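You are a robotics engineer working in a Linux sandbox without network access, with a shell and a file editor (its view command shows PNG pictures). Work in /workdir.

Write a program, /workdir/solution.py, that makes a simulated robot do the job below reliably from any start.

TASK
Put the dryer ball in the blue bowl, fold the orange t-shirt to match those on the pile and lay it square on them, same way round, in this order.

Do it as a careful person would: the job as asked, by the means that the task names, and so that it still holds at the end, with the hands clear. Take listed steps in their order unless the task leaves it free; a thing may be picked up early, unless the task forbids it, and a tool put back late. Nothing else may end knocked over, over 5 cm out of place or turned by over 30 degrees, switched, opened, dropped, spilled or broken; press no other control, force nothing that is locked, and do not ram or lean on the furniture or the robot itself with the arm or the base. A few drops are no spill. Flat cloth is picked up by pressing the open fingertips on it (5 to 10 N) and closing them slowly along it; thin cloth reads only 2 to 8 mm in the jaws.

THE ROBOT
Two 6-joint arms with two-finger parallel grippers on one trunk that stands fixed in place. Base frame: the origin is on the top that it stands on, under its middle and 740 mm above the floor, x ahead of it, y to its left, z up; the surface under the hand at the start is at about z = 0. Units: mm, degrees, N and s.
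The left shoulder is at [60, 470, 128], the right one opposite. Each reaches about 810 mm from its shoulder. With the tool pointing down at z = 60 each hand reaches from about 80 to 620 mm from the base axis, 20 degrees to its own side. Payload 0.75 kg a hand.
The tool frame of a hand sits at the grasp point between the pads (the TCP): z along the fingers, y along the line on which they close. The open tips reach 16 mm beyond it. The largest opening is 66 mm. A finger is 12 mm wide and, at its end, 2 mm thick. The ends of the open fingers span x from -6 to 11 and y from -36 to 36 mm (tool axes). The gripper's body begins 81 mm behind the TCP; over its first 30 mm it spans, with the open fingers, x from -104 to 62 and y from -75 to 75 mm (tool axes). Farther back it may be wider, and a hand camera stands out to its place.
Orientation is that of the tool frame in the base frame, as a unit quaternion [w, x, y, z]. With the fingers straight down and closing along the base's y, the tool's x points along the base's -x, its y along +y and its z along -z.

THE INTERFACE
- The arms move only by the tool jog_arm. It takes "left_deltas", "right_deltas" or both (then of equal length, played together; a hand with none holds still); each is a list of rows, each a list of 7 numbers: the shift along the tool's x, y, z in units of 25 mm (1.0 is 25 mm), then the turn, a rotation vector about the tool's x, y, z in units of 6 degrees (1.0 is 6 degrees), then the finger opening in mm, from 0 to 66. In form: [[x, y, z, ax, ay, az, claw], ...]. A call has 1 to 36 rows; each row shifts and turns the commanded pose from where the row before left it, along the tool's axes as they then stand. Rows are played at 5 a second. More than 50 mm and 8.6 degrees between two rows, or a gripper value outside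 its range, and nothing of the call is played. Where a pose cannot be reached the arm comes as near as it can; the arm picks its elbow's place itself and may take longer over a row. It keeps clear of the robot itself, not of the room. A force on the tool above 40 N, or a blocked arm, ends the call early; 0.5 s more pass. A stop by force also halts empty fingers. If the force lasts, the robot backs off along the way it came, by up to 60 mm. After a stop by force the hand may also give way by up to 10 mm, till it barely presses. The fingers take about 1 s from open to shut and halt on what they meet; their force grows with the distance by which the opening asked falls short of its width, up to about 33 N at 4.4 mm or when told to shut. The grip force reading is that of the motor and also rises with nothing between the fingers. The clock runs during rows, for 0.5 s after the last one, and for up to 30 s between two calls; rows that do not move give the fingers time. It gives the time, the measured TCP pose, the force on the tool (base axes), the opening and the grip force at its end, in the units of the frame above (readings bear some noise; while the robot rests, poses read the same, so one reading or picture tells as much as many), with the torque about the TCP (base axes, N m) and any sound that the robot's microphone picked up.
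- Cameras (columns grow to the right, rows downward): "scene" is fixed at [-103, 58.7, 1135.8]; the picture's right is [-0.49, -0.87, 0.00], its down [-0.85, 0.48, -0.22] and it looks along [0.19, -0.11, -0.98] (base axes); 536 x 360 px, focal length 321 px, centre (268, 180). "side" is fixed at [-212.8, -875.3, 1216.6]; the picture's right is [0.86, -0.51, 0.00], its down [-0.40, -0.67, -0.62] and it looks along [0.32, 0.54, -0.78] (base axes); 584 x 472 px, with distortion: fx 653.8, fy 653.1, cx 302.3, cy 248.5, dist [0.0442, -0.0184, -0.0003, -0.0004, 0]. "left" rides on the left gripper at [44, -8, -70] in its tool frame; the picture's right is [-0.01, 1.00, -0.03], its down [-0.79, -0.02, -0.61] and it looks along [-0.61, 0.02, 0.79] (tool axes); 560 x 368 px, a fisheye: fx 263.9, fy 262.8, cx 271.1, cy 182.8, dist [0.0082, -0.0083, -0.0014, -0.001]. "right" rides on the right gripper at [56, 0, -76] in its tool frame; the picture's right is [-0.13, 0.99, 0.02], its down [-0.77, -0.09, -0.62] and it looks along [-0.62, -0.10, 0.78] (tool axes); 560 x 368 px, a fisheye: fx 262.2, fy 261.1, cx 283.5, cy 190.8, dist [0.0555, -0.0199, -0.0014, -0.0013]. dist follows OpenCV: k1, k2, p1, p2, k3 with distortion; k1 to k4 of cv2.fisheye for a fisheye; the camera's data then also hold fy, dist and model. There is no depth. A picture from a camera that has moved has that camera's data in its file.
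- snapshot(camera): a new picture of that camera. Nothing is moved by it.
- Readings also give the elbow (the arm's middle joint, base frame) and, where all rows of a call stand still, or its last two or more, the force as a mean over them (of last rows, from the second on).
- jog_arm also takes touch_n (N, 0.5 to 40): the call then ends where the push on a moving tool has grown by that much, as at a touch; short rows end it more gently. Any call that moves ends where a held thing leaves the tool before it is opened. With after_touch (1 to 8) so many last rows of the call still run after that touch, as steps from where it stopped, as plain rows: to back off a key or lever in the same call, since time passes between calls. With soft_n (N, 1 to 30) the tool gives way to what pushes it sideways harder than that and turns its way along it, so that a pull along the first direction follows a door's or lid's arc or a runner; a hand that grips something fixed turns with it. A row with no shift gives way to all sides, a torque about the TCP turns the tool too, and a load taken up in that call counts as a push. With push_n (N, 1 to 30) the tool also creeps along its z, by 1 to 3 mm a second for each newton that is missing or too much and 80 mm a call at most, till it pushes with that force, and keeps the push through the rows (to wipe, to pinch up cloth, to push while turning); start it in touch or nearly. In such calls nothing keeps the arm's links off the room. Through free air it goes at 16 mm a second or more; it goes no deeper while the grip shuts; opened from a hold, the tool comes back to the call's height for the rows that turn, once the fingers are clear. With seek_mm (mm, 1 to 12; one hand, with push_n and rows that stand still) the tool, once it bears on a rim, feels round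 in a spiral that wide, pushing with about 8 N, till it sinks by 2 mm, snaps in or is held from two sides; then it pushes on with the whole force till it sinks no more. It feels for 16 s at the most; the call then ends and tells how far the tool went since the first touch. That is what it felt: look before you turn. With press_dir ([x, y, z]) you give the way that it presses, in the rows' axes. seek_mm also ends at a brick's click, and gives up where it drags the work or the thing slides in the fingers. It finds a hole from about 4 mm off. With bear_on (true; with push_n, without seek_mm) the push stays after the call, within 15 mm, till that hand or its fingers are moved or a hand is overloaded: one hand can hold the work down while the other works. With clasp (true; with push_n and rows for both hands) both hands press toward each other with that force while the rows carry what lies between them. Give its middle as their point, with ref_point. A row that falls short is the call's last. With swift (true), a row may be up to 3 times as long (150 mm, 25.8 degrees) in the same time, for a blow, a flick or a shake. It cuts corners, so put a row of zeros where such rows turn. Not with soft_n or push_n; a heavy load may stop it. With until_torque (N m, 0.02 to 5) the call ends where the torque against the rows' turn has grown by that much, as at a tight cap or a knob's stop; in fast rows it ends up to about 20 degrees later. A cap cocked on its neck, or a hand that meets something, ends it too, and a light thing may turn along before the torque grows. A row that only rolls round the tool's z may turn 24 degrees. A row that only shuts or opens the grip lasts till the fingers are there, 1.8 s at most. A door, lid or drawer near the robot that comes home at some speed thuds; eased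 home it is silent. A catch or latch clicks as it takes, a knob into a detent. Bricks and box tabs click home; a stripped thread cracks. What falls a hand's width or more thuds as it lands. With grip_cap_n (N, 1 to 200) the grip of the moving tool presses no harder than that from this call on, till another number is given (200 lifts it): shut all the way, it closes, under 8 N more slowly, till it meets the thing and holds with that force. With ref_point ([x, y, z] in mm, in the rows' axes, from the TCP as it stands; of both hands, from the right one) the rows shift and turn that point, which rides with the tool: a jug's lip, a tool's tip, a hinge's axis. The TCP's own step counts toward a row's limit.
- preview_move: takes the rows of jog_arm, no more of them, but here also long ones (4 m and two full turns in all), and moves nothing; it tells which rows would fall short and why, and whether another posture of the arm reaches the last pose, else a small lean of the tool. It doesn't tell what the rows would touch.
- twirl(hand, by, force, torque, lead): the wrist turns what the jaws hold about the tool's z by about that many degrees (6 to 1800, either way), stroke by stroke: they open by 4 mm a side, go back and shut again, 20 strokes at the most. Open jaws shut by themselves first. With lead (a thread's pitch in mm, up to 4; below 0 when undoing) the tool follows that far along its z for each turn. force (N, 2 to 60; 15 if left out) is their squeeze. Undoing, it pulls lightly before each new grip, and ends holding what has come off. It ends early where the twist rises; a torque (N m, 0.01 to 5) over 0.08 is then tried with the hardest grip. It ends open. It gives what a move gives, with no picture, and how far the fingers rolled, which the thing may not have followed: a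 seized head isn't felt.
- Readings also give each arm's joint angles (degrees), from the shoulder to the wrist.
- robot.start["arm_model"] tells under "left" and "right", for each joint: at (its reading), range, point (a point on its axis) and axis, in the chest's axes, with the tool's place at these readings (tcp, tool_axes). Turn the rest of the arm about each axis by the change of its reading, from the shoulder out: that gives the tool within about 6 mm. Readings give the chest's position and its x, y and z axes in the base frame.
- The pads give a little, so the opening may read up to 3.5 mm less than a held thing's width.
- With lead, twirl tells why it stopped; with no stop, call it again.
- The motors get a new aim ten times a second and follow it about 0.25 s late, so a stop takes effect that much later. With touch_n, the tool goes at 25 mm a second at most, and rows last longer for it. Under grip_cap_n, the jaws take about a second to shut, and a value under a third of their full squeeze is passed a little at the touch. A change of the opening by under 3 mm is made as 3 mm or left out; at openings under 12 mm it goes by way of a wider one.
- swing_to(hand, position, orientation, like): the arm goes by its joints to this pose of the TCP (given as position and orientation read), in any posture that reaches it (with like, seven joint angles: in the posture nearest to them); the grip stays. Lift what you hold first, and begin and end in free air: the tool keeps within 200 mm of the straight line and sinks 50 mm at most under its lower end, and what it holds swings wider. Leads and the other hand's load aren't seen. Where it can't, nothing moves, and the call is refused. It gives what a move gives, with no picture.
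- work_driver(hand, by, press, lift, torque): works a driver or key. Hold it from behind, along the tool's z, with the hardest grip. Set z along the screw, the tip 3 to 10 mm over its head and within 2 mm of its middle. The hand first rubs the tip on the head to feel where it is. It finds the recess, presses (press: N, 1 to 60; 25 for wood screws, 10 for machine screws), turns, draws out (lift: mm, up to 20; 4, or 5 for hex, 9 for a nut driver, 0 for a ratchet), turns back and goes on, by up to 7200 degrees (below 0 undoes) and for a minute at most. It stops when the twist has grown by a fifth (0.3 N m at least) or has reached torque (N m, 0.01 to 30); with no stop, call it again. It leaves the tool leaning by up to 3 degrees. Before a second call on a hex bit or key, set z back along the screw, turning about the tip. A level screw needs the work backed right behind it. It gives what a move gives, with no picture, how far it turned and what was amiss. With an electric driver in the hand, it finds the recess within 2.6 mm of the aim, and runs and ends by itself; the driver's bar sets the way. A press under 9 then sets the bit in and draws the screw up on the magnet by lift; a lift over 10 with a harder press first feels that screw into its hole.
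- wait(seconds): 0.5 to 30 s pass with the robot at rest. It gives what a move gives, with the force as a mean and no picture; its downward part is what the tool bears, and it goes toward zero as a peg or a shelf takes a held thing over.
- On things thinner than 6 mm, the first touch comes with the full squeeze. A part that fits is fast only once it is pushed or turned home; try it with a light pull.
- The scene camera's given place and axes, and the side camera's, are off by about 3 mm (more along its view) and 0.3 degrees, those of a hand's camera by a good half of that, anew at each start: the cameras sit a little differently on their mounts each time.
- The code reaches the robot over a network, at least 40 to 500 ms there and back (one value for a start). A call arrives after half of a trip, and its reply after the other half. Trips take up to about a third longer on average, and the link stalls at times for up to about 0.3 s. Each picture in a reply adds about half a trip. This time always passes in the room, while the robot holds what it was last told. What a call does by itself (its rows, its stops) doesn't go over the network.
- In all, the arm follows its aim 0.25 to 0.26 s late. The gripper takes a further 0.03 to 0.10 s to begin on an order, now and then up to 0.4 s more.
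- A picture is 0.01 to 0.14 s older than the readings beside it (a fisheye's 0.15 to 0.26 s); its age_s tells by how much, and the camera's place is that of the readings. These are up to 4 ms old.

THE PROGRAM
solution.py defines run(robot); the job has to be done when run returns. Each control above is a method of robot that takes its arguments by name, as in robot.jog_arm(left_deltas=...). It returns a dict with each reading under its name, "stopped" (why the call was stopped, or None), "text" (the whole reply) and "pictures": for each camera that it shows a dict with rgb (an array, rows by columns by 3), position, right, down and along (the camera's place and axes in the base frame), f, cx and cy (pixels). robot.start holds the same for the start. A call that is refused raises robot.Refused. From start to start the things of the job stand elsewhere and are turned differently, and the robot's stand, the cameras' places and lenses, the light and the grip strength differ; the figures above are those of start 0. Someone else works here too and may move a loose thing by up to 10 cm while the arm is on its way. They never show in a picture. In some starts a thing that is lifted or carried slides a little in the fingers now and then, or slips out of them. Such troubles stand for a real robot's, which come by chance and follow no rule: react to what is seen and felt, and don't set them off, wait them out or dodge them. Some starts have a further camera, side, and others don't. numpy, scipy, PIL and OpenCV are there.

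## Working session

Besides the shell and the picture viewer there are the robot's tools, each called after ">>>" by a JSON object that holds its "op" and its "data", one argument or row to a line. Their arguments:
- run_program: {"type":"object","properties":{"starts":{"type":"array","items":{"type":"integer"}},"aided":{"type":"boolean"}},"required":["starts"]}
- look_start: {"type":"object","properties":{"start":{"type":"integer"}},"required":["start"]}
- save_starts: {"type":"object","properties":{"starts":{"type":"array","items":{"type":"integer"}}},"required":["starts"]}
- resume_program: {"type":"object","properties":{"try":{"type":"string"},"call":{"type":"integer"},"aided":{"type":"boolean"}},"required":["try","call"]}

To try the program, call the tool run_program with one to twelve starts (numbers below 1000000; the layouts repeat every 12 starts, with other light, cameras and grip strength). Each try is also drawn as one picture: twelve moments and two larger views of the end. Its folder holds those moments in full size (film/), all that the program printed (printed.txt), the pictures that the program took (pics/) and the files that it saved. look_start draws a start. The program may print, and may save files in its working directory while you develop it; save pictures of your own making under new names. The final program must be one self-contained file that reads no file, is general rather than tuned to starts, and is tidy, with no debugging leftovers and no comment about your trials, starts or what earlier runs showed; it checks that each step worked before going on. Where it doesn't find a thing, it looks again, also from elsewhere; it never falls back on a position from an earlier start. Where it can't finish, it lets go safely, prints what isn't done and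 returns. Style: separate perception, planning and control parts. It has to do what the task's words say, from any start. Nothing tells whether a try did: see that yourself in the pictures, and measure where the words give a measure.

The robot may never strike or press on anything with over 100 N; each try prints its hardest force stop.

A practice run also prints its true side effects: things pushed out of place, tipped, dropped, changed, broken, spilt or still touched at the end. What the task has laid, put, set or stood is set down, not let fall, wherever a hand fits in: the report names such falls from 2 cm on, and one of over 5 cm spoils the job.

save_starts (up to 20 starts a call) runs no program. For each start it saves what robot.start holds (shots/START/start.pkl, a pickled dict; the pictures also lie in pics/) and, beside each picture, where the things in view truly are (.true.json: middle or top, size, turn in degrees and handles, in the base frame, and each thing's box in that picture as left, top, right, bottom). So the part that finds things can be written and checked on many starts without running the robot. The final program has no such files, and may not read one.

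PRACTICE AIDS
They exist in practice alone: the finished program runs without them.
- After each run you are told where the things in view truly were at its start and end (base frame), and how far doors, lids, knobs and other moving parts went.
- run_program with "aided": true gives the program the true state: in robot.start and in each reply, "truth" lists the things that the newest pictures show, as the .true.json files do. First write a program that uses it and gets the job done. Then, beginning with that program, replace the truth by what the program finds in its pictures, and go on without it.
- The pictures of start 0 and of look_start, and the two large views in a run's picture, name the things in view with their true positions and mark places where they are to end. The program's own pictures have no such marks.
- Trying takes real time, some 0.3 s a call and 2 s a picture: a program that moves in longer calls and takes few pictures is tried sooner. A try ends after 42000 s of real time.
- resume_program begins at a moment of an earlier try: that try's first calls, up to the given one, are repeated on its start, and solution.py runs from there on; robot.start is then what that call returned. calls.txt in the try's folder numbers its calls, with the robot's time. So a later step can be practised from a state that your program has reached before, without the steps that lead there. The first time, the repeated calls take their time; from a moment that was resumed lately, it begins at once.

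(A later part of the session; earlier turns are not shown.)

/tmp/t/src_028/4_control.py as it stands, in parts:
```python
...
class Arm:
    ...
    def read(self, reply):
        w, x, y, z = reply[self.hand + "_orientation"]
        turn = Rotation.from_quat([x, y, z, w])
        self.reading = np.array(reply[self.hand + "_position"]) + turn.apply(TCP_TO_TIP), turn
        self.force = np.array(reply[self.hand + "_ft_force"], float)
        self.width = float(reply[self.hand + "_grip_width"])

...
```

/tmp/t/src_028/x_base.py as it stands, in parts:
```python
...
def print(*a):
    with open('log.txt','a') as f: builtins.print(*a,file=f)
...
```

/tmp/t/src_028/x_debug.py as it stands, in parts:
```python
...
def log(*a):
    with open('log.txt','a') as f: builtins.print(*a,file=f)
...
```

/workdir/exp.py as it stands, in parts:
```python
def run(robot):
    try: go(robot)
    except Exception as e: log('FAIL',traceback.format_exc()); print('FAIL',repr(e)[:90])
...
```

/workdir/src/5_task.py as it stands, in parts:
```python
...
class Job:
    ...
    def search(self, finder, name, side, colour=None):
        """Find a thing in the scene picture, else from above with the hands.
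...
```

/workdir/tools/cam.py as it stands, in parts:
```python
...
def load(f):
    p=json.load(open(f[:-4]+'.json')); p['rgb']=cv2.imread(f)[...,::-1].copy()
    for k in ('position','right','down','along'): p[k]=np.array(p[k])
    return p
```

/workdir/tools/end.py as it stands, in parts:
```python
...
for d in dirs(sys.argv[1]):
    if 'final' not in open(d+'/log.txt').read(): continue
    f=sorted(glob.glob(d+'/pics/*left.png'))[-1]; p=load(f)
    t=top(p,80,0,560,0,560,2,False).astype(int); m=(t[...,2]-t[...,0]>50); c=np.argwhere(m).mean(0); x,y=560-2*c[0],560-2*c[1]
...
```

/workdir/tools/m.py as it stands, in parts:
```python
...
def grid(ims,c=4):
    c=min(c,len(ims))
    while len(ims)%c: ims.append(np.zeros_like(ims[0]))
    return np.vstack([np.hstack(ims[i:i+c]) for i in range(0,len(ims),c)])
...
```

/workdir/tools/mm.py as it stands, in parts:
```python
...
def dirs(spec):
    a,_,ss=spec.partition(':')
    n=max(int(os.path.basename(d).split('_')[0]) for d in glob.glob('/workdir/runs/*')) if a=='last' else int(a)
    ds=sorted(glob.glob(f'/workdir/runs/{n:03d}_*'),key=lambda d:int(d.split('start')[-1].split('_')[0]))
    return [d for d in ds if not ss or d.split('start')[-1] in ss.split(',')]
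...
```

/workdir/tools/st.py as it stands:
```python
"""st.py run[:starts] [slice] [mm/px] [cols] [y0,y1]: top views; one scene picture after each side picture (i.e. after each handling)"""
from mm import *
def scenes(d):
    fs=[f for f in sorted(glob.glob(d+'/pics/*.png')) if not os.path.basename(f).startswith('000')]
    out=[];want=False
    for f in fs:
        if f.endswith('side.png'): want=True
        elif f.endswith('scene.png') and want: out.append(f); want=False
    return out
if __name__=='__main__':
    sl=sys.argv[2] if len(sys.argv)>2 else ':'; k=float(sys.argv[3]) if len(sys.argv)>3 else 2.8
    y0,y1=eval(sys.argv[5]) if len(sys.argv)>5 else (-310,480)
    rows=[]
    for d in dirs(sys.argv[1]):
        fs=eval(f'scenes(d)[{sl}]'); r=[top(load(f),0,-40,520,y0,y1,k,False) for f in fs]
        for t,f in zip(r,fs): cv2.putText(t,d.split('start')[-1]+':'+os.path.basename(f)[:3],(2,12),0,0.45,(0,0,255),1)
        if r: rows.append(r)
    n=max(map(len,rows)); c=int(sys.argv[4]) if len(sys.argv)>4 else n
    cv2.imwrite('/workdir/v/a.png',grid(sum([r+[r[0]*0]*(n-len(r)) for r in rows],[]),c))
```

>>> {"op": "run_program", "data": {
  "starts": [204,205,206,207,208,209,210,211,212,213,214,215],
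  "aided": true
}}

```text
start 204: the program ran to its end; ended at 254 s after 132 calls; force stops 0; side effects: none; picture: runs/031_start204/film.png
truly, at the start (base frame, mm): dryer ball middle [100.0, 258.0, 27.0], turned 71.0 degrees; blue bowl top [272.0, -494.0, 3.0], turned 97.0 degrees; orange t-shirt middle [270.0, -110.0, 20.0], its own corners (two of the hem, then the upper outer ends) [[311.0, -109.0, 2.0], [319.0, -85.0, 1.0], [238.0, -19.0, 1.0], [392.0, -172.0, 1.0]], the middle of its top edge [281.0, -158.0, 1.0], 28% lying open; folded t-shirt middle [336.0, 383.0, 51.0], turned 91.0 degrees; folded t-shirt middle [328.0, 375.0, 30.0], turned 92.0 degrees; folded t-shirt middle [334.0, 384.0, 10.0], turned 89.0 degrees; enamel bowl middle [272.0, -494.0, 19.0], turned 97.0 degrees; side brush middle [265.0, 832.0, 41.0], turned 88.0 degrees
truly, at the end (base frame, mm): dryer ball middle [275.0, -492.0, 31.0], turned -18.0 degrees; blue bowl top [272.0, -494.0, 3.0], turned 97.0 degrees; orange t-shirt middle [362.0, 232.0, 22.0], its own corners (two of the hem, then the upper outer ends) [[238.0, 218.0, 6.0], [343.0, 280.0, 30.0], [361.0, 258.0, 0.0], [345.0, 240.0, 22.0]], the middle of its top edge [293.0, 279.0, 36.0], 19% lying open; folded t-shirt middle [319.0, 388.0, 51.0], turned 98.0 degrees; folded t-shirt middle [317.0, 374.0, 30.0], turned 98.0 degrees; enamel bowl middle [272.0, -494.0, 19.0], turned 97.0 degrees; folded t-shirt middle [322.0, 376.0, 10.0], turned 95.0 degrees; side brush middle [265.0, 832.0, 41.0], turned 88.0 degrees; side brush middle [105.0, 838.0, 41.0], turned 88.0 degrees

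start 205: the program ran to its end; ended at 272 s after 147 calls; force stops 0; side effects: none; picture: runs/031_start205/film.png
truly, at the start (base frame, mm): dryer ball middle [56.0, 200.0, 26.0], turned -123.0 degrees; blue bowl top [237.0, -402.0, 3.0], turned 83.0 degrees; orange t-shirt middle [157.0, -86.0, 20.0], its own corners (two of the hem, then the upper outer ends) [[199.0, -91.0, 2.0], [209.0, -69.0, 0.0], [139.0, 8.0, 0.0], [269.0, -166.0, 1.0]], the middle of its top edge [161.0, -135.0, 0.0], 28% lying open; enamel bowl middle [237.0, -402.0, 20.0], turned 83.0 degrees; folded t-shirt middle [291.0, 293.0, 51.0], turned 96.0 degrees; folded t-shirt middle [285.0, 283.0, 30.0], turned 97.0 degrees; folded t-shirt middle [289.0, 289.0, 9.0], turned 95.0 degrees; side brush middle [284.0, 767.0, 39.0], turned 84.0 degrees
truly, at the end (base frame, mm): dryer ball middle [231.0, -406.0, 30.0], turned -130.0 degrees; blue bowl top [237.0, -402.0, 3.0], turned 83.0 degrees; orange t-shirt middle [300.0, 301.0, 77.0], its own corners (two of the hem, then the upper outer ends) [[208.0, 274.0, 76.0], [194.0, 308.0, 72.0], [305.0, 273.0, 73.0], [284.0, 327.0, 66.0]], the middle of its top edge [208.0, 280.0, 81.0], 26% lying open; enamel bowl middle [237.0, -402.0, 20.0], turned 83.0 degrees; folded t-shirt middle [286.0, 291.0, 51.0], turned 92.0 degrees; folded t-shirt middle [279.0, 281.0, 30.0], turned 93.0 degrees; folded t-shirt middle [284.0, 285.0, 9.0], turned 91.0 degrees; side brush middle [284.0, 767.0, 39.0], turned 84.0 degrees; side brush middle [125.0, 784.0, 39.0], turned 84.0 degrees

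start 206: the program ran to its end; ended at 329 s after 159 calls; force stops 0; side effects: none; picture: runs/031_start206/film.png
truly, at the start (base frame, mm): dryer ball middle [105.0, 292.0, 21.0], turned 118.0 degrees; blue bowl top [294.0, -416.0, -2.0], turned 52.0 degrees; orange t-shirt middle [205.0, -49.0, 15.0], its own corners (two of the hem, then the upper outer ends) [[239.0, -72.0, -4.0], [259.0, -58.0, -4.0], [233.0, 43.0, -5.0], [267.0, -171.0, -4.0]], the middle of its top edge [185.0, -94.0, -5.0], 29% lying open; enamel bowl middle [294.0, -416.0, 13.0], turned 52.0 degrees; folded t-shirt middle [301.0, 358.0, 46.0], turned 93.0 degrees; folded t-shirt middle [294.0, 351.0, 25.0], turned 95.0 degrees; folded t-shirt middle [300.0, 360.0, 4.0], turned 92.0 degrees
truly, at the end (base frame, mm): dryer ball middle [292.0, -414.0, 25.0], turned 44.0 degrees; blue bowl top [294.0, -416.0, -2.0], turned 52.0 degrees; orange t-shirt middle [292.0, 346.0, 77.0], its own corners (two of the hem, then the upper outer ends) [[221.0, 322.0, 69.0], [226.0, 361.0, 91.0], [288.0, 298.0, 74.0], [253.0, 357.0, 76.0]], the middle of its top edge [206.0, 336.0, 61.0], 23% lying open; folded t-shirt middle [300.0, 351.0, 46.0], turned 99.0 degrees; enamel bowl middle [294.0, -416.0, 13.0], turned 52.0 degrees; folded t-shirt middle [294.0, 340.0, 25.0], turned 100.0 degrees; folded t-shirt middle [298.0, 345.0, 4.0], turned 97.0 degrees; side brush middle [196.0, 818.0, 36.0], turned 92.0 degrees

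start 207: the program ran to its end; ended at 288 s after 134 calls; force stops 1, the hardest at 48 N; side effects: none; picture: runs/031_start207/film.png
truly, at the start (base frame, mm): dryer ball middle [18.0, 328.0, 21.0], turned -59.0 degrees; blue bowl top [158.0, -292.0, 0.0], turned 103.0 degrees; orange t-shirt middle [242.0, -38.0, 17.0], its own corners (two of the hem, then the upper outer ends) [[281.0, -51.0, -1.0], [296.0, -32.0, -2.0], [244.0, 59.0, -3.0], [334.0, -139.0, -2.0]], the middle of its top edge [235.0, -86.0, -3.0], 29% lying open; folded t-shirt middle [233.0, 254.0, 48.0], turned 107.0 degrees; folded t-shirt middle [229.0, 243.0, 27.0], turned 108.0 degrees; folded t-shirt middle [232.0, 250.0, 6.0], turned 105.0 degrees; enamel bowl middle [158.0, -292.0, 17.0], turned 103.0 degrees
truly, at the end (base frame, mm): dryer ball middle [154.0, -296.0, 25.0], turned -59.0 degrees; blue bowl top [158.0, -292.0, 0.0], turned 103.0 degrees; orange t-shirt middle [314.0, -57.0, 11.0], its own corners (two of the hem, then the upper outer ends) [[414.0, -67.0, 0.0], [413.0, -37.0, 10.0], [323.0, -114.0, 11.0], [356.0, -19.0, 8.0]], the middle of its top edge [428.0, -63.0, -2.0], 25% lying open; folded t-shirt middle [232.0, 250.0, 6.0], turned 105.0 degrees; folded t-shirt middle [233.0, 254.0, 48.0], turned 107.0 degrees; folded t-shirt middle [229.0, 243.0, 27.0], turned 108.0 degrees; enamel bowl middle [158.0, -292.0, 17.0], turned 103.0 degrees
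FAIL Setback('a move was cut short (stopped in row 7 (left hand): the force on the tool passed

start 208: the program ran to its end; ended at 292 s after 144 calls; force stops 0; side effects: none; picture: runs/031_start208/film.png
truly, at the start (base frame, mm): dryer ball middle [73.0, 311.0, 24.0], turned 72.0 degrees; blue bowl top [357.0, -252.0, 4.0], turned 75.0 degrees; orange t-shirt middle [249.0, 45.0, 21.0], its own corners (two of the hem, then the upper outer ends) [[280.0, 17.0, 2.0], [301.0, 28.0, 1.0], [290.0, 132.0, 1.0], [293.0, -85.0, 2.0]], the middle of its top edge [224.0, 3.0, 1.0], 28% lying open; folded t-shirt middle [284.0, 332.0, 52.0], turned 89.0 degrees; enamel bowl middle [357.0, -252.0, 20.0], turned 75.0 degrees; folded t-shirt middle [276.0, 326.0, 31.0], turned 90.0 degrees; folded t-shirt middle [283.0, 334.0, 10.0], turned 88.0 degrees
truly, at the end (base frame, mm): dryer ball middle [357.0, -251.0, 28.0], turned 30.0 degrees; blue bowl top [356.0, -252.0, 4.0], turned 75.0 degrees; orange t-shirt middle [282.0, 379.0, 56.0], its own corners (two of the hem, then the upper outer ends) [[188.0, 252.0, 77.0], [202.0, 431.0, 62.0], [293.0, 372.0, 77.0], [253.0, 213.0, 30.0]], the middle of its top edge [178.0, 434.0, 69.0], 33% lying open; folded t-shirt middle [289.0, 328.0, 52.0], turned 90.0 degrees; folded t-shirt middle [282.0, 320.0, 31.0], turned 91.0 degrees; folded t-shirt middle [288.0, 325.0, 10.0], turned 88.0 degrees; enamel bowl middle [356.0, -252.0, 20.0], turned 75.0 degrees; side brush middle [253.0, 913.0, 38.0], turned 88.0 degrees

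start 209: the program ran to its end; ended at 307 s after 151 calls; force stops 0; side effects: none; picture: runs/031_start209/film.png
truly, at the start (base frame, mm): dryer ball middle [72.0, 268.0, 24.0], turned 17.0 degrees; blue bowl top [266.0, -323.0, 2.0], turned 69.0 degrees; orange t-shirt middle [296.0, -90.0, 18.0], its own corners (two of the hem, then the upper outer ends) [[328.0, -117.0, 0.0], [349.0, -104.0, -1.0], [333.0, -1.0, -1.0], [346.0, -218.0, -1.0]], the middle of its top edge [272.0, -133.0, -1.0], 29% lying open; enamel bowl middle [266.0, -323.0, 17.0], turned 69.0 degrees; folded t-shirt middle [307.0, 313.0, 50.0], turned 84.0 degrees; folded t-shirt middle [301.0, 312.0, 28.0], turned 85.0 degrees; folded t-shirt middle [308.0, 320.0, 8.0], turned 82.0 degrees
truly, at the end (base frame, mm): dryer ball middle [273.0, -318.0, 27.0], turned -28.0 degrees; blue bowl top [266.0, -323.0, 2.0], turned 69.0 degrees; orange t-shirt middle [318.0, 287.0, 76.0], its own corners (two of the hem, then the upper outer ends) [[246.0, 285.0, 76.0], [224.0, 306.0, 72.0], [312.0, 271.0, 81.0], [291.0, 250.0, 92.0]], the middle of its top edge [210.0, 302.0, 68.0], 25% lying open; folded t-shirt middle [303.0, 296.0, 50.0], turned 85.0 degrees; folded t-shirt middle [298.0, 295.0, 28.0], turned 85.0 degrees; enamel bowl middle [266.0, -323.0, 17.0], turned 69.0 degrees; folded t-shirt middle [304.0, 301.0, 8.0], turned 83.0 degrees; side brush middle [228.0, 833.0, 35.0], turned 89.0 degrees

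start 210: the program ran to its end; ended at 341 s after 146 calls; force stops 0; side effects: none; picture: runs/031_start210/film.png
truly, at the start (base frame, mm): dryer ball middle [23.0, 187.0, 17.0], turned -88.0 degrees; blue bowl top [365.0, -310.0, -6.0], turned 94.0 degrees; orange t-shirt middle [180.0, -134.0, 11.0], its own corners (two of the hem, then the upper outer ends) [[211.0, -162.0, -7.0], [232.0, -150.0, -8.0], [219.0, -46.0, -9.0], [226.0, -264.0, -8.0]], the middle of its top edge [155.0, -177.0, -8.0], 28% lying open; enamel bowl middle [365.0, -310.0, 11.0], turned 94.0 degrees; folded t-shirt middle [312.0, 358.0, 42.0], turned 102.0 degrees; folded t-shirt middle [307.0, 350.0, 21.0], turned 103.0 degrees; folded t-shirt middle [311.0, 355.0, 0.0], turned 100.0 degrees
truly, at the end (base frame, mm): dryer ball middle [366.0, -309.0, 21.0], turned -127.0 degrees; blue bowl top [365.0, -310.0, -6.0], turned 94.0 degrees; orange t-shirt middle [333.0, 374.0, 74.0], its own corners (two of the hem, then the upper outer ends) [[226.0, 280.0, 67.0], [242.0, 364.0, 71.0], [366.0, 339.0, 103.0], [319.0, 416.0, 84.0]], the middle of its top edge [291.0, 419.0, 98.0], 27% lying open; folded t-shirt middle [316.0, 349.0, 42.0], turned 102.0 degrees; folded t-shirt middle [311.0, 340.0, 21.0], turned 103.0 degrees; folded t-shirt middle [315.0, 342.0, 0.0], turned 100.0 degrees; enamel bowl middle [365.0, -310.0, 11.0], turned 94.0 degrees; side brush middle [273.0, 803.0, 33.0], turned 87.0 degrees; side brush middle [113.0, 812.0, 33.0], turned 87.0 degrees

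start 211: the program ran to its end; ended at 265 s after 145 calls; force stops 0; side effects: tee pile was pushed out of place; picture: runs/031_start211/film.png
truly, at the start (base frame, mm): dryer ball middle [33.0, 269.0, 16.0], turned -140.0 degrees; blue bowl top [150.0, -222.0, -6.0], turned 103.0 degrees; orange t-shirt middle [242.0, 55.0, 11.0], its own corners (two of the hem, then the upper outer ends) [[281.0, 40.0, -7.0], [297.0, 59.0, -8.0], [248.0, 151.0, -9.0], [330.0, -50.0, -8.0]], the middle of its top edge [233.0, 7.0, -8.0], 29% lying open; folded t-shirt middle [318.0, 385.0, 42.0], turned 100.0 degrees; folded t-shirt middle [312.0, 374.0, 21.0], turned 101.0 degrees; folded t-shirt middle [316.0, 382.0, 0.0], turned 98.0 degrees; enamel bowl middle [150.0, -222.0, 9.0], turned 103.0 degrees
truly, at the end (base frame, mm): dryer ball middle [147.0, -232.0, 20.0], turned -135.0 degrees; blue bowl top [150.0, -222.0, -6.0], turned 103.0 degrees; orange t-shirt middle [301.0, 29.0, 5.0], its own corners (two of the hem, then the upper outer ends) [[389.0, 30.0, 4.0], [372.0, 48.0, 6.0], [329.0, -28.0, -3.0], [350.0, 43.0, 7.0]], the middle of its top edge [417.0, 25.0, -8.0], 25% lying open; folded t-shirt middle [332.0, 297.0, 42.0], turned 89.0 degrees; folded t-shirt middle [325.0, 291.0, 21.0], turned 90.0 degrees; folded t-shirt middle [332.0, 298.0, 0.0], turned 88.0 degrees; enamel bowl middle [150.0, -222.0, 9.0], turned 103.0 degrees
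FAIL TypeError("unsupported operand type(s) for -: 'NoneType' and 'int'")

start 212: the program ran to its end; ended at 338 s after 153 calls; force stops 0; side effects: none; picture: runs/031_start212/film.png
truly, at the start (base frame, mm): dryer ball middle [11.0, 204.0, 25.0], turned -77.0 degrees; blue bowl top [224.0, -253.0, 3.0], turned 101.0 degrees; orange t-shirt middle [243.0, 22.0, 20.0], its own corners (two of the hem, then the upper outer ends) [[284.0, 13.0, 1.0], [297.0, 34.0, 0.0], [236.0, 118.0, 0.0], [346.0, -69.0, 1.0]], the middle of its top edge [242.0, -27.0, 0.0], 29% lying open; enamel bowl middle [224.0, -253.0, 19.0], turned 101.0 degrees; folded t-shirt middle [305.0, 393.0, 51.0], turned 89.0 degrees; folded t-shirt middle [297.0, 386.0, 30.0], turned 90.0 degrees; folded t-shirt middle [305.0, 394.0, 9.0], turned 88.0 degrees
truly, at the end (base frame, mm): dryer ball middle [223.0, -253.0, 29.0], turned -81.0 degrees; blue bowl top [224.0, -253.0, 3.0], turned 101.0 degrees; orange t-shirt middle [299.0, 372.0, 79.0], its own corners (two of the hem, then the upper outer ends) [[226.0, 375.0, 78.0], [218.0, 391.0, 85.0], [288.0, 331.0, 82.0], [273.0, 335.0, 86.0]], the middle of its top edge [186.0, 370.0, 74.0], 24% lying open; folded t-shirt middle [301.0, 375.0, 51.0], turned 90.0 degrees; folded t-shirt middle [293.0, 368.0, 30.0], turned 91.0 degrees; folded t-shirt middle [299.0, 373.0, 9.0], turned 89.0 degrees; enamel bowl middle [224.0, -253.0, 19.0], turned 101.0 degrees; side brush middle [245.0, 907.0, 40.0], turned 88.0 degrees

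start 213: the program ran to its end; ended at 280 s after 162 calls; force stops 0; side effects: none; picture: runs/031_start213/film.png
truly, at the start (base frame, mm): dryer ball middle [-4.0, 279.0, 23.0], turned 82.0 degrees; blue bowl top [240.0, -349.0, 2.0], turned 61.0 degrees; orange t-shirt middle [230.0, 13.0, 19.0], its own corners (two of the hem, then the upper outer ends) [[270.0, 0.0, 1.0], [285.0, 20.0, -1.0], [231.0, 109.0, -1.0], [325.0, -87.0, 0.0]], the middle of its top edge [225.0, -36.0, -1.0], 29% lying open; folded t-shirt middle [204.0, 274.0, 50.0], turned 92.0 degrees; folded t-shirt middle [196.0, 268.0, 29.0], turned 93.0 degrees; enamel bowl middle [240.0, -349.0, 18.0], turned 61.0 degrees; folded t-shirt middle [204.0, 277.0, 8.0], turned 90.0 degrees
truly, at the end (base frame, mm): dryer ball middle [228.0, -338.0, 27.0], turned 63.0 degrees; blue bowl top [237.0, -347.0, 2.0], turned 61.0 degrees; orange t-shirt middle [215.0, 275.0, 80.0], its own corners (two of the hem, then the upper outer ends) [[171.0, 273.0, 67.0], [130.0, 313.0, 67.0], [198.0, 216.0, 88.0], [188.0, 280.0, 63.0]], the middle of its top edge [108.0, 264.0, 62.0], 23% lying open; enamel bowl middle [237.0, -347.0, 18.0], turned 61.0 degrees; folded t-shirt middle [203.0, 274.0, 50.0], turned 92.0 degrees; folded t-shirt middle [196.0, 268.0, 29.0], turned 93.0 degrees; folded t-shirt middle [204.0, 277.0, 8.0], turned 90.0 degrees; side brush middle [192.0, 840.0, 39.0], turned 91.0 degrees

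start 214: the program ran to its end; ended at 261 s after 122 calls; force stops 0; side effects: child tee on the floor; picture: runs/031_start214/film.png
truly, at the start (base frame, mm): dryer ball middle [-5.0, 331.0, 19.0], turned 40.0 degrees; blue bowl top [257.0, -308.0, -2.0], turned 53.0 degrees; orange t-shirt middle [179.0, -21.0, 15.0], its own corners (two of the hem, then the upper outer ends) [[221.0, -27.0, -3.0], [232.0, -6.0, -4.0], [165.0, 74.0, -5.0], [289.0, -104.0, -4.0]], the middle of its top edge [182.0, -70.0, -4.0], 29% lying open; enamel bowl middle [257.0, -308.0, 15.0], turned 53.0 degrees; folded t-shirt middle [281.0, 317.0, 46.0], turned 80.0 degrees; folded t-shirt middle [275.0, 320.0, 25.0], turned 81.0 degrees; folded t-shirt middle [282.0, 324.0, 4.0], turned 79.0 degrees
truly, at the end (base frame, mm): dryer ball middle [249.0, -300.0, 23.0], turned 85.0 degrees; blue bowl top [255.0, -305.0, -2.0], turned 55.0 degrees; orange t-shirt middle [528.0, -86.0, -726.0], its own corners (two of the hem, then the upper outer ends) [[679.0, -194.0, -744.0], [661.0, -57.0, -736.0], [495.0, 44.0, -742.0], [499.0, -192.0, -741.0]], the middle of its top edge [512.0, 22.0, -741.0], 32% lying open; folded t-shirt middle [281.0, 317.0, 46.0], turned 80.0 degrees; folded t-shirt middle [275.0, 320.0, 25.0], turned 81.0 degrees; folded t-shirt middle [282.0, 324.0, 4.0], turned 79.0 degrees; enamel bowl middle [255.0, -305.0, 15.0], turned 55.0 degrees; side brush middle [211.0, 829.0, 36.0], turned 90.0 degrees
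FAIL Setback('the orange t-shirt was not found')

start 215: the program ran to its end; ended at 309 s after 150 calls; force stops 0; side effects: none; picture: runs/031_start215/film.png
truly, at the start (base frame, mm): dryer ball middle [52.0, 163.0, 23.0], turned 119.0 degrees; blue bowl top [221.0, -325.0, 0.0], turned 64.0 degrees; orange t-shirt middle [160.0, -83.0, 17.0], its own corners (two of the hem, then the upper outer ends) [[192.0, -110.0, -1.0], [213.0, -98.0, -3.0], [197.0, 6.0, -3.0], [210.0, -211.0, -2.0]], the middle of its top edge [136.0, -127.0, -3.0], 29% lying open; enamel bowl middle [221.0, -325.0, 17.0], turned 64.0 degrees; folded t-shirt middle [272.0, 296.0, 48.0], turned 105.0 degrees; folded t-shirt middle [267.0, 287.0, 27.0], turned 106.0 degrees; folded t-shirt middle [271.0, 292.0, 6.0], turned 104.0 degrees
truly, at the end (base frame, mm): dryer ball middle [219.0, -334.0, 27.0], turned 123.0 degrees; blue bowl top [221.0, -326.0, 0.0], turned 63.0 degrees; orange t-shirt middle [278.0, 291.0, 75.0], its own corners (two of the hem, then the upper outer ends) [[185.0, 236.0, 61.0], [180.0, 277.0, 72.0], [259.0, 289.0, 75.0], [268.0, 262.0, 75.0]], the middle of its top edge [182.0, 277.0, 76.0], 25% lying open; folded t-shirt middle [277.0, 292.0, 48.0], turned 103.0 degrees; folded t-shirt middle [272.0, 281.0, 27.0], turned 104.0 degrees; enamel bowl middle [221.0, -326.0, 17.0], turned 63.0 degrees; folded t-shirt middle [276.0, 287.0, 6.0], turned 101.0 degrees; side brush middle [192.0, 838.0, 34.0], turned 91.0 degrees
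```

```bash
cd /workdir/tools && rm -f ../v/a.png; cat > pr <<'E'
#!/bin/sh
for d in /workdir/runs/$1_start*; do echo ${d##*start} $(grep -h PROF $d/log.txt | cut -c5-); done
E
chmod +x pr; ./pr 031; cat > st2.py <<'E'
"""st2.py run[:starts] indices mm/px cols : chosen states + final top view"""
from st import *
k=float(sys.argv[3]); ims=[]
for d in dirs(sys.argv[1]):
    fs=scenes(d); blank=top(load(d+'/pics/000_scene.png'),0,40,530,-250,250,k,False)*0; r=[]
    for i in eval(sys.argv[2]):
        r.append(top(load(fs[i]),0,40,530,-250,250,k,False) if i<len(fs) else blank.copy())
    if 'PROF final' in open(d+'/log.txt').read():
        p=load(sorted(glob.glob(d+'/pics/*left.png'))[-1]); t=top(p,80,0,560,0,560,2,False).astype(int); c=np.argwhere(t[...,2]-t[...,0]>50).mean(0); x,y=560-2*c[0],560-2*c[1]
        r.append(cv2.resize(top(p,80,x-150,x+150,y-150,y+150,1,False),blank.shape[1::-1]))
    else: r.append(blank.copy())
    cv2.putText(r[0],d.split('start')[-1],(2,12),0,0.45,(0,0,255),1); ims+=r
cv2.imwrite('/workdir/v/a.png',grid(ims,int(sys.argv[4])))
E
python st2.py 031 1,5,6 2.6 12
```

```text
204 strip 149+96 154+93 157+91 176+83 192+79 parcel L221 117+138 139+141 125+138 final L208 W153 a-19 [-143 -228][ 73 -62] 0+0 0+0 0+0
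205 strip 84+75 90+80 94+84 92+85 96+84 parcel L218 91+91 91+91 92+94 final L205 W193 a9 [-114 -95][110 112] 0+0 0+0 94+93
206 strip 74+85 82+87 83+82 87+82 90+81 parcel L219 87+84 90+91 88+91 final L195 W185 a1 [-122 -97][76 88] 0+0 89+84 85+98
207 strip 65+78 77+82 80+85 80+83 83+84 parcel L218 85+88 87+88 85+88
208 strip 71+162 74+153 73+156 74+213 76+233 parcel L224 148+85 153+143 158+103 final L208 W266 a8 [-125 -119][ 89 151] 86+63 52+103 146+105
209 strip 67+83 75+86 80+89 80+87 79+86 parcel L220 88+88 86+83 85+80 final L214 W188 a3 [-108 -101][106 90] 91+91 85+101 74+98
210 strip 77+106 80+98 83+92 82+89 82+90 parcel L219 92+89 97+97 97+98 final L228 W207 a7 [-109 -95][118 123] 3+68 120+89 101+96
211 strip 73+80 83+78 88+83 88+81 87+82 parcel L211 92+91 92+93 84+86
212 strip 69+78 78+86 82+85 86+83 90+80 parcel L226 88+85 87+88 83+82 final L216 W183 a2 [-123 -90][92 94] 0+0 95+88 83+87
213 strip 71+71 78+79 84+78 81+80 82+79 parcel L210 84+87 87+86 83+78 final L197 W187 a1 [-107 -95][93 92] 0+0 90+95 85+86
214
215 strip 64+109 72+103 75+96 77+90 80+87 parcel L213 91+89 88+88 84+85 final L216 W186 a3 [-116 -95][95 95] 0+0 93+92 83+91
```

View /workdir/v/a.png

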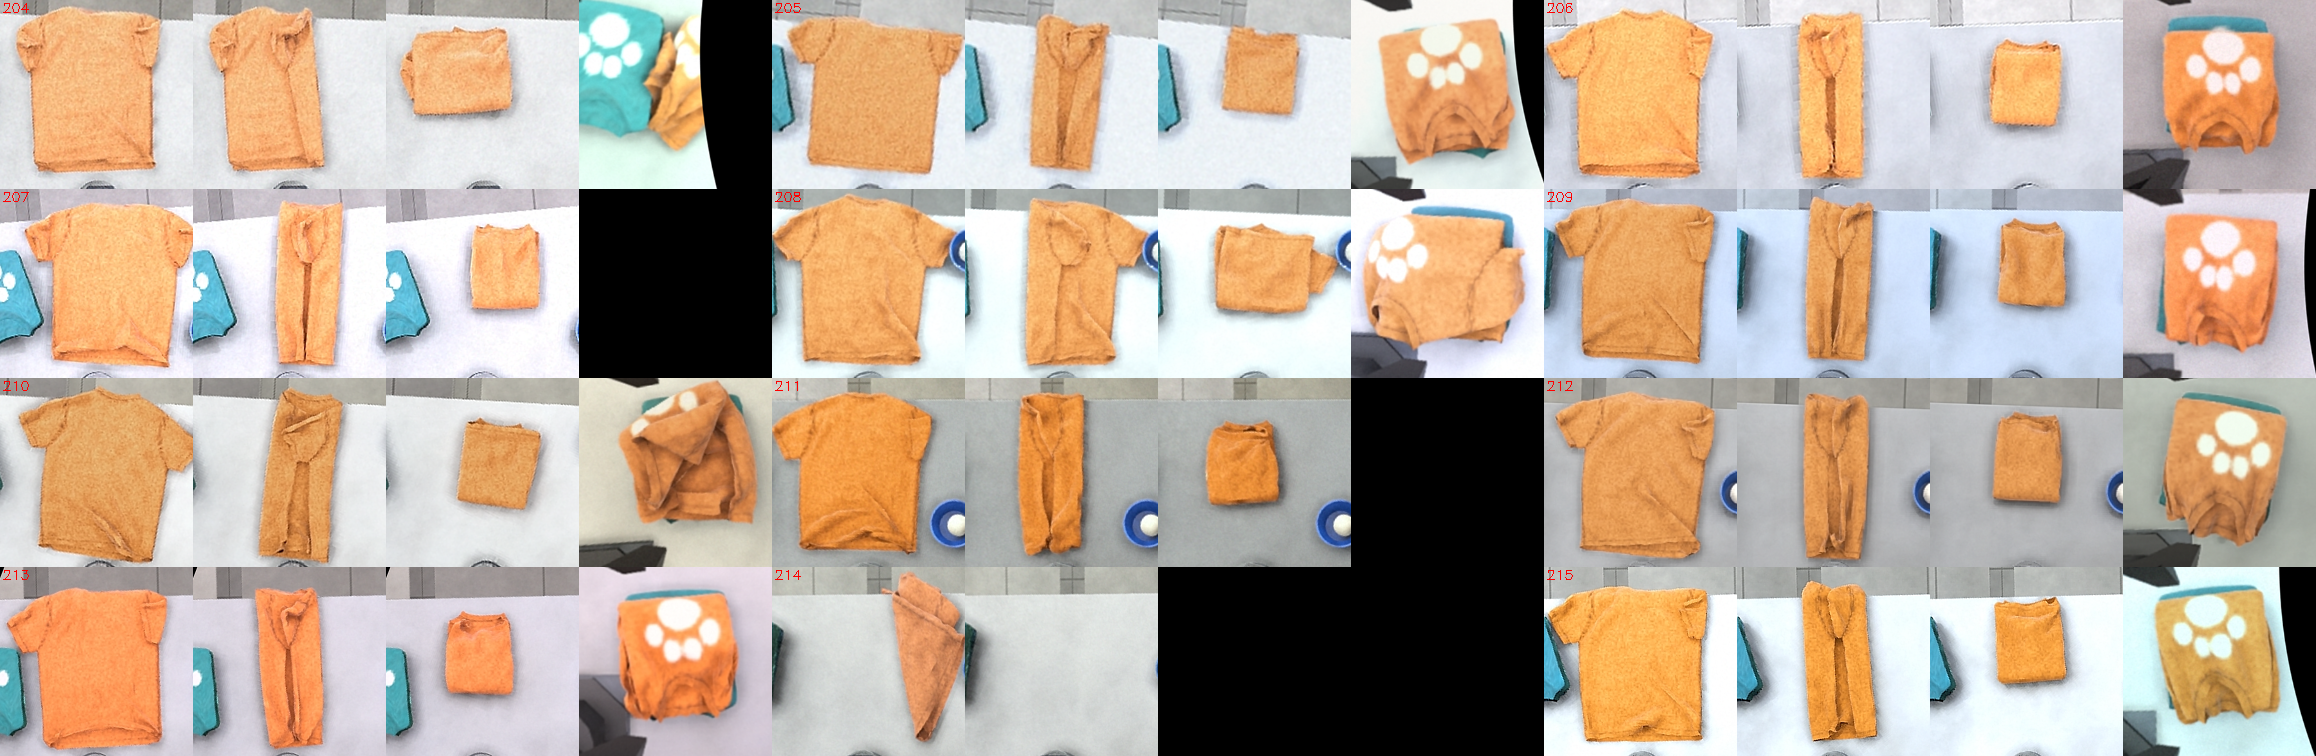

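```bash
cd /workdir; cat > tools/gr <<'E'
#!/usr/bin/env python
import re,sys,glob
for d in sorted(glob.glob(f'/workdir/runs/{sys.argv[1]}_start*')):
    out=[]
    for l in open(d+'/log.txt'):
        w=re.findall(r' w(-?[\d.]+)',l)
        if re.search(r'\] \w+/pinch',l): out.append('| '+','.join(w))
        if re.search(r'\] \w+/lay',l): out.append('>'+','.join(w))
        if '!!' in l: out.append('!'+('slip' if 'left the tool' in l else 'F' if 'force' in l else 'reach'))
    print(d.split('start')[-1],''.join(out))
E
chmod +x tools/gr; tools/gr 031; s() { grep -v "truth\|/park\|let_go\|^  File\|^    " runs/031_start$1/log.txt | grep -A$3 "$2" | cut -c1-170; echo; }; s 204 "^sleeve left" 7; s 208 "^sleeve right" 7; s 207 "^beyond" 9; s 210 "^beyond" 8; tools/lg 031_start214 200 | grep -B6 -m2 "take/pinch" | tail -7
```

```text
204 | 24.8,25.2!slip| 4.0,5.5>3.8,5.0| 2.8,2.0>2.8,1.8| 0.0>0.0| 2.8>2.8| 3.5,3.0>3.5,3.0| 0.0,8.0>0.0,7.2>0.0,7.2
205 | 6.7,5.2>6.4,5.0| 1.8,2.1>1.8,1.9| 2.1>2.0| 2.8>2.8| 2.8>2.4| 2.6>2.6| 3.4,3.9>3.2,3.9| 4.8,5.3>4.2,5.1>4.3,5.9
206 | 4.2,4.2>4.1,4.1| 2.7,2.0>2.7,1.7| 3.1>3.1| 3.4>3.1| 3.4>3.1| 3.1>2.9| 4.8,2.6>3.1,2.6| 4.2,4.4>3.7,3.2>3.7,3.2
207 | 4.5,4.5>4.2,4.5| 3.8,1.9>1.9,1.6| 2.9>2.6| 3.2>2.9| 3.5>3.2| 2.6>2.6| 2.6,2.2>2.6,2.2!F
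208 | 3.9,4.2>3.9,3.9| 1.8,2.1>1.8,1.8| 3.6>3.6| 3.3>3.0| 0.0>0.0| 2.1,1.8>2.1,1.5| 6.9,2.7>5.1,2.7>5.1,3.0
209 | 4.4,4.2>4.2,4.2| 2.0,1.6>1.8,1.6| 3.9>3.9| 3.5>3.2| 2.7>2.3| 3.0>2.7| 2.5,2.3>2.3,2.0| 6.6,6.8>6.0,6.0>5.3,6.2
210 | 6.1,4.3>5.4,4.0| 1.8,2.9>1.8,2.5| 2.9>2.9| 3.2>3.2| 2.9>2.9| 3.6,2.2>3.6,1.8| 6.5,4.3>4.7,4.0>4.7,3.6
211 | 4.6,4.1>4.5,3.9| 2.3,2.5>2.2,2.4| 3.2>3.1| 2.8>2.7| 3.5>3.4| 4.0>3.5| 2.5,3.9>2.5,3.7
212 | 6.2,3.8>5.2,3.7| 1.9,2.2>1.8,2.0| 2.8>2.8| 3.0>3.0| 3.5>3.4| 2.2>2.0| 2.5,2.3>2.5,2.2| 6.6,7.6>4.6,6.2>4.6,6.2
213 | 4.6,5.0>4.3,5.0| 2.6,2.3>2.6,2.0| 2.6>2.6| 3.0>2.6| 3.6>3.3| 2.3>2.3| 2.6,2.6>2.3,2.6| 5.3,5.0>4.6,4.3>4.6,4.6
214 | 6.0,6.5>4.4,5.7| 0.0,2.6>0.0,2.5| 2.0>2.0| 2.0>2.0| 3.5>3.2
215 | 4.7,4.3>4.7,4.0| 2.2,1.9>1.9,1.6| 3.7>3.4| 3.7>3.7| 3.4>3.1| 3.7,2.8>3.4,2.8| 6.8,6.5>5.9,6.2>6.2,6.8
sleeve left 332 170 22.0 0.9
[70 131s/485] handle/take l[413 205 46] e[ 2 -1 6] F[2 0 3] w35.8 L1
   cal left 1.3 [ 0.3 -0.  -0.1  0.7 -0.1 -0.9] [3.  1.3 1.5]
[72 133s/493] pinch/press l[413 204 7] e[ 4 -3 11] F[-1 2 12] w35.5 L1
[73 134s/516] take/pinch l[413 188 6] e[ 3 -1 10] F[-7 6 12] w0.0 L1
[74 137s/529] handle/lay l[421 -1 28] e[ 2 -3 6] F[0 0 3] w0.0 L14
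sleeve right 337 157 22.0 1.0
[82 147s/538] handle/take r[ 430 -159 45] e[ 2 -1 5] F[1 0 3] w36.8 L1

sleeve right 347 185 50.0 0.0
[93 181s/697] handle/take r[ 417 -191 46] e[-1 1 6] F[2 1 3] w35.4 L1
   cal right 2.3 [-0.2  0.1 -0.   0.1 -1.2  0.2] [ 3.   1.2 -2.5]
[95 183s/704] pinch/press r[ 425 -186 11] e[ 7 7 15] F[ 6 6 11] w34.8 L1
[96 185s/725] take/pinch r[ 420 -177 0] e[ 2 -3 5] F[-6 -6 5] w0.0 L1
[97 188s/736] handle/lay r[425 30 28] e[ 0 -1 6] F[0 1 3] w0.0 L17
PROF strip 71+162 74+153 73+156 74+213 76+233
strip Box(frame=F([282.5 -57.2],-2.5), length=np.float64(427.7516356557501), width=np.float64(299.0217707168037))


beyond 14
[126 285s/1029] handle/take l[392 30 56] e[1 1 4] F[-1 0 3] w37.4 L15 | r[ 364 -137 58] e[ 0 -1 6] F[0 1 3] w38.9 L14
   cal left 4.8 [-0.3 -0.2 -0.2  1.6  1.1  3. ] [-1.7 -7.5  6.8]
   cal right 15.1 [ 0.1 -0.3 -0.3 -0.5  0.5 -1. ] [0.7 1.3 6.6]
[129 289s/1043] pinch/press l[394 28 5] e[ 3 -1 9] F[ 2 -1 14] w37.8 L16 | r[ 365 -135 5] e[1 1 5] F[1 0 5] w38.9 L14
[130 290s/1059] pinch/press r[ 365 -135 5] e[ 1 1 10] F[-2 -3 13] w39.2 L14
[131 293s/1110] take/pinch l[395 3 5] e[ 9 -2 14] F[ 3 -1 12] w6.5 L24 | r[ 374 -107 3] e[ 6 4 12] F[ 3 2 14] w4.3 L23
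[132 301s/1292] handle/lay l[421 339 257] e[176 -2 181] F[-6 -2 -1] w4.7 L57 | r[418 184 258] e[175 1 180] F[0 2 2] w4.0 L73
[133 306s/1380] handle/lay l[248 339 78] e[ 2 -3 0] F[ 6 -1 1] w4.7 L34 | r[252 183 70] e[ 7 0 -8] F[ 7 18 1] w3.6 L37

[57 111s/323] lay/let_go l[151 187 18] e[1 0 3] F[-1 -1 3] w24.4 L21 | r[ 152 -236 17] e[2 3 2] F[0 0 2] w23.7 L20
[58 113s/332] lay/let_go l[148 199 52] e[ 1 4 -4] F[ 1 -1 -6] w24.4 L20 | r[ 147 -249 52] e[ 0 -2 -4] F[ 0 0 -5] w23.7 L19
   truth 60 [[391, -185, -3], [386, 107, -4], [143, 189, 6], [149, -258, -2]] neck [212.0, -24.0, -3.0] open 0.68 top 33.0 box [[126, 207], [117, -259], [391, -185], [391, 109]]
[61 121s/344] handle/take l[398 96 47] e[ 2 -2 7] F[0 0 4] w30.4 L10 | r[ 390 -167 47] e[3 0 7] F[1 0 3] w32.1 L10
[64 124s/351] pinch/press l[396 97 4] e[ 2 -2 10] F[0 0 6] w30.6 L10 | r[ 387 -165 3] e[3 3 7] F[1 0 5] w32.2 L10
[65 125s/357] pinch/press l[397 96 3] e[ 4 -3 14] F[-2 1 12] w30.6 L11 | r[ 389 -164 2] e[ 4 4 11] F[ 0 -1 12] w32.2 L11
[66 127s/377] take/pinch l[387 94 3] e[ 9 -5 14] F[ 7 -6 12] w0.0 L13 | r[ 377 -162 2] e[10 6 11] F[ 7 5 11] w2.6 L11
```

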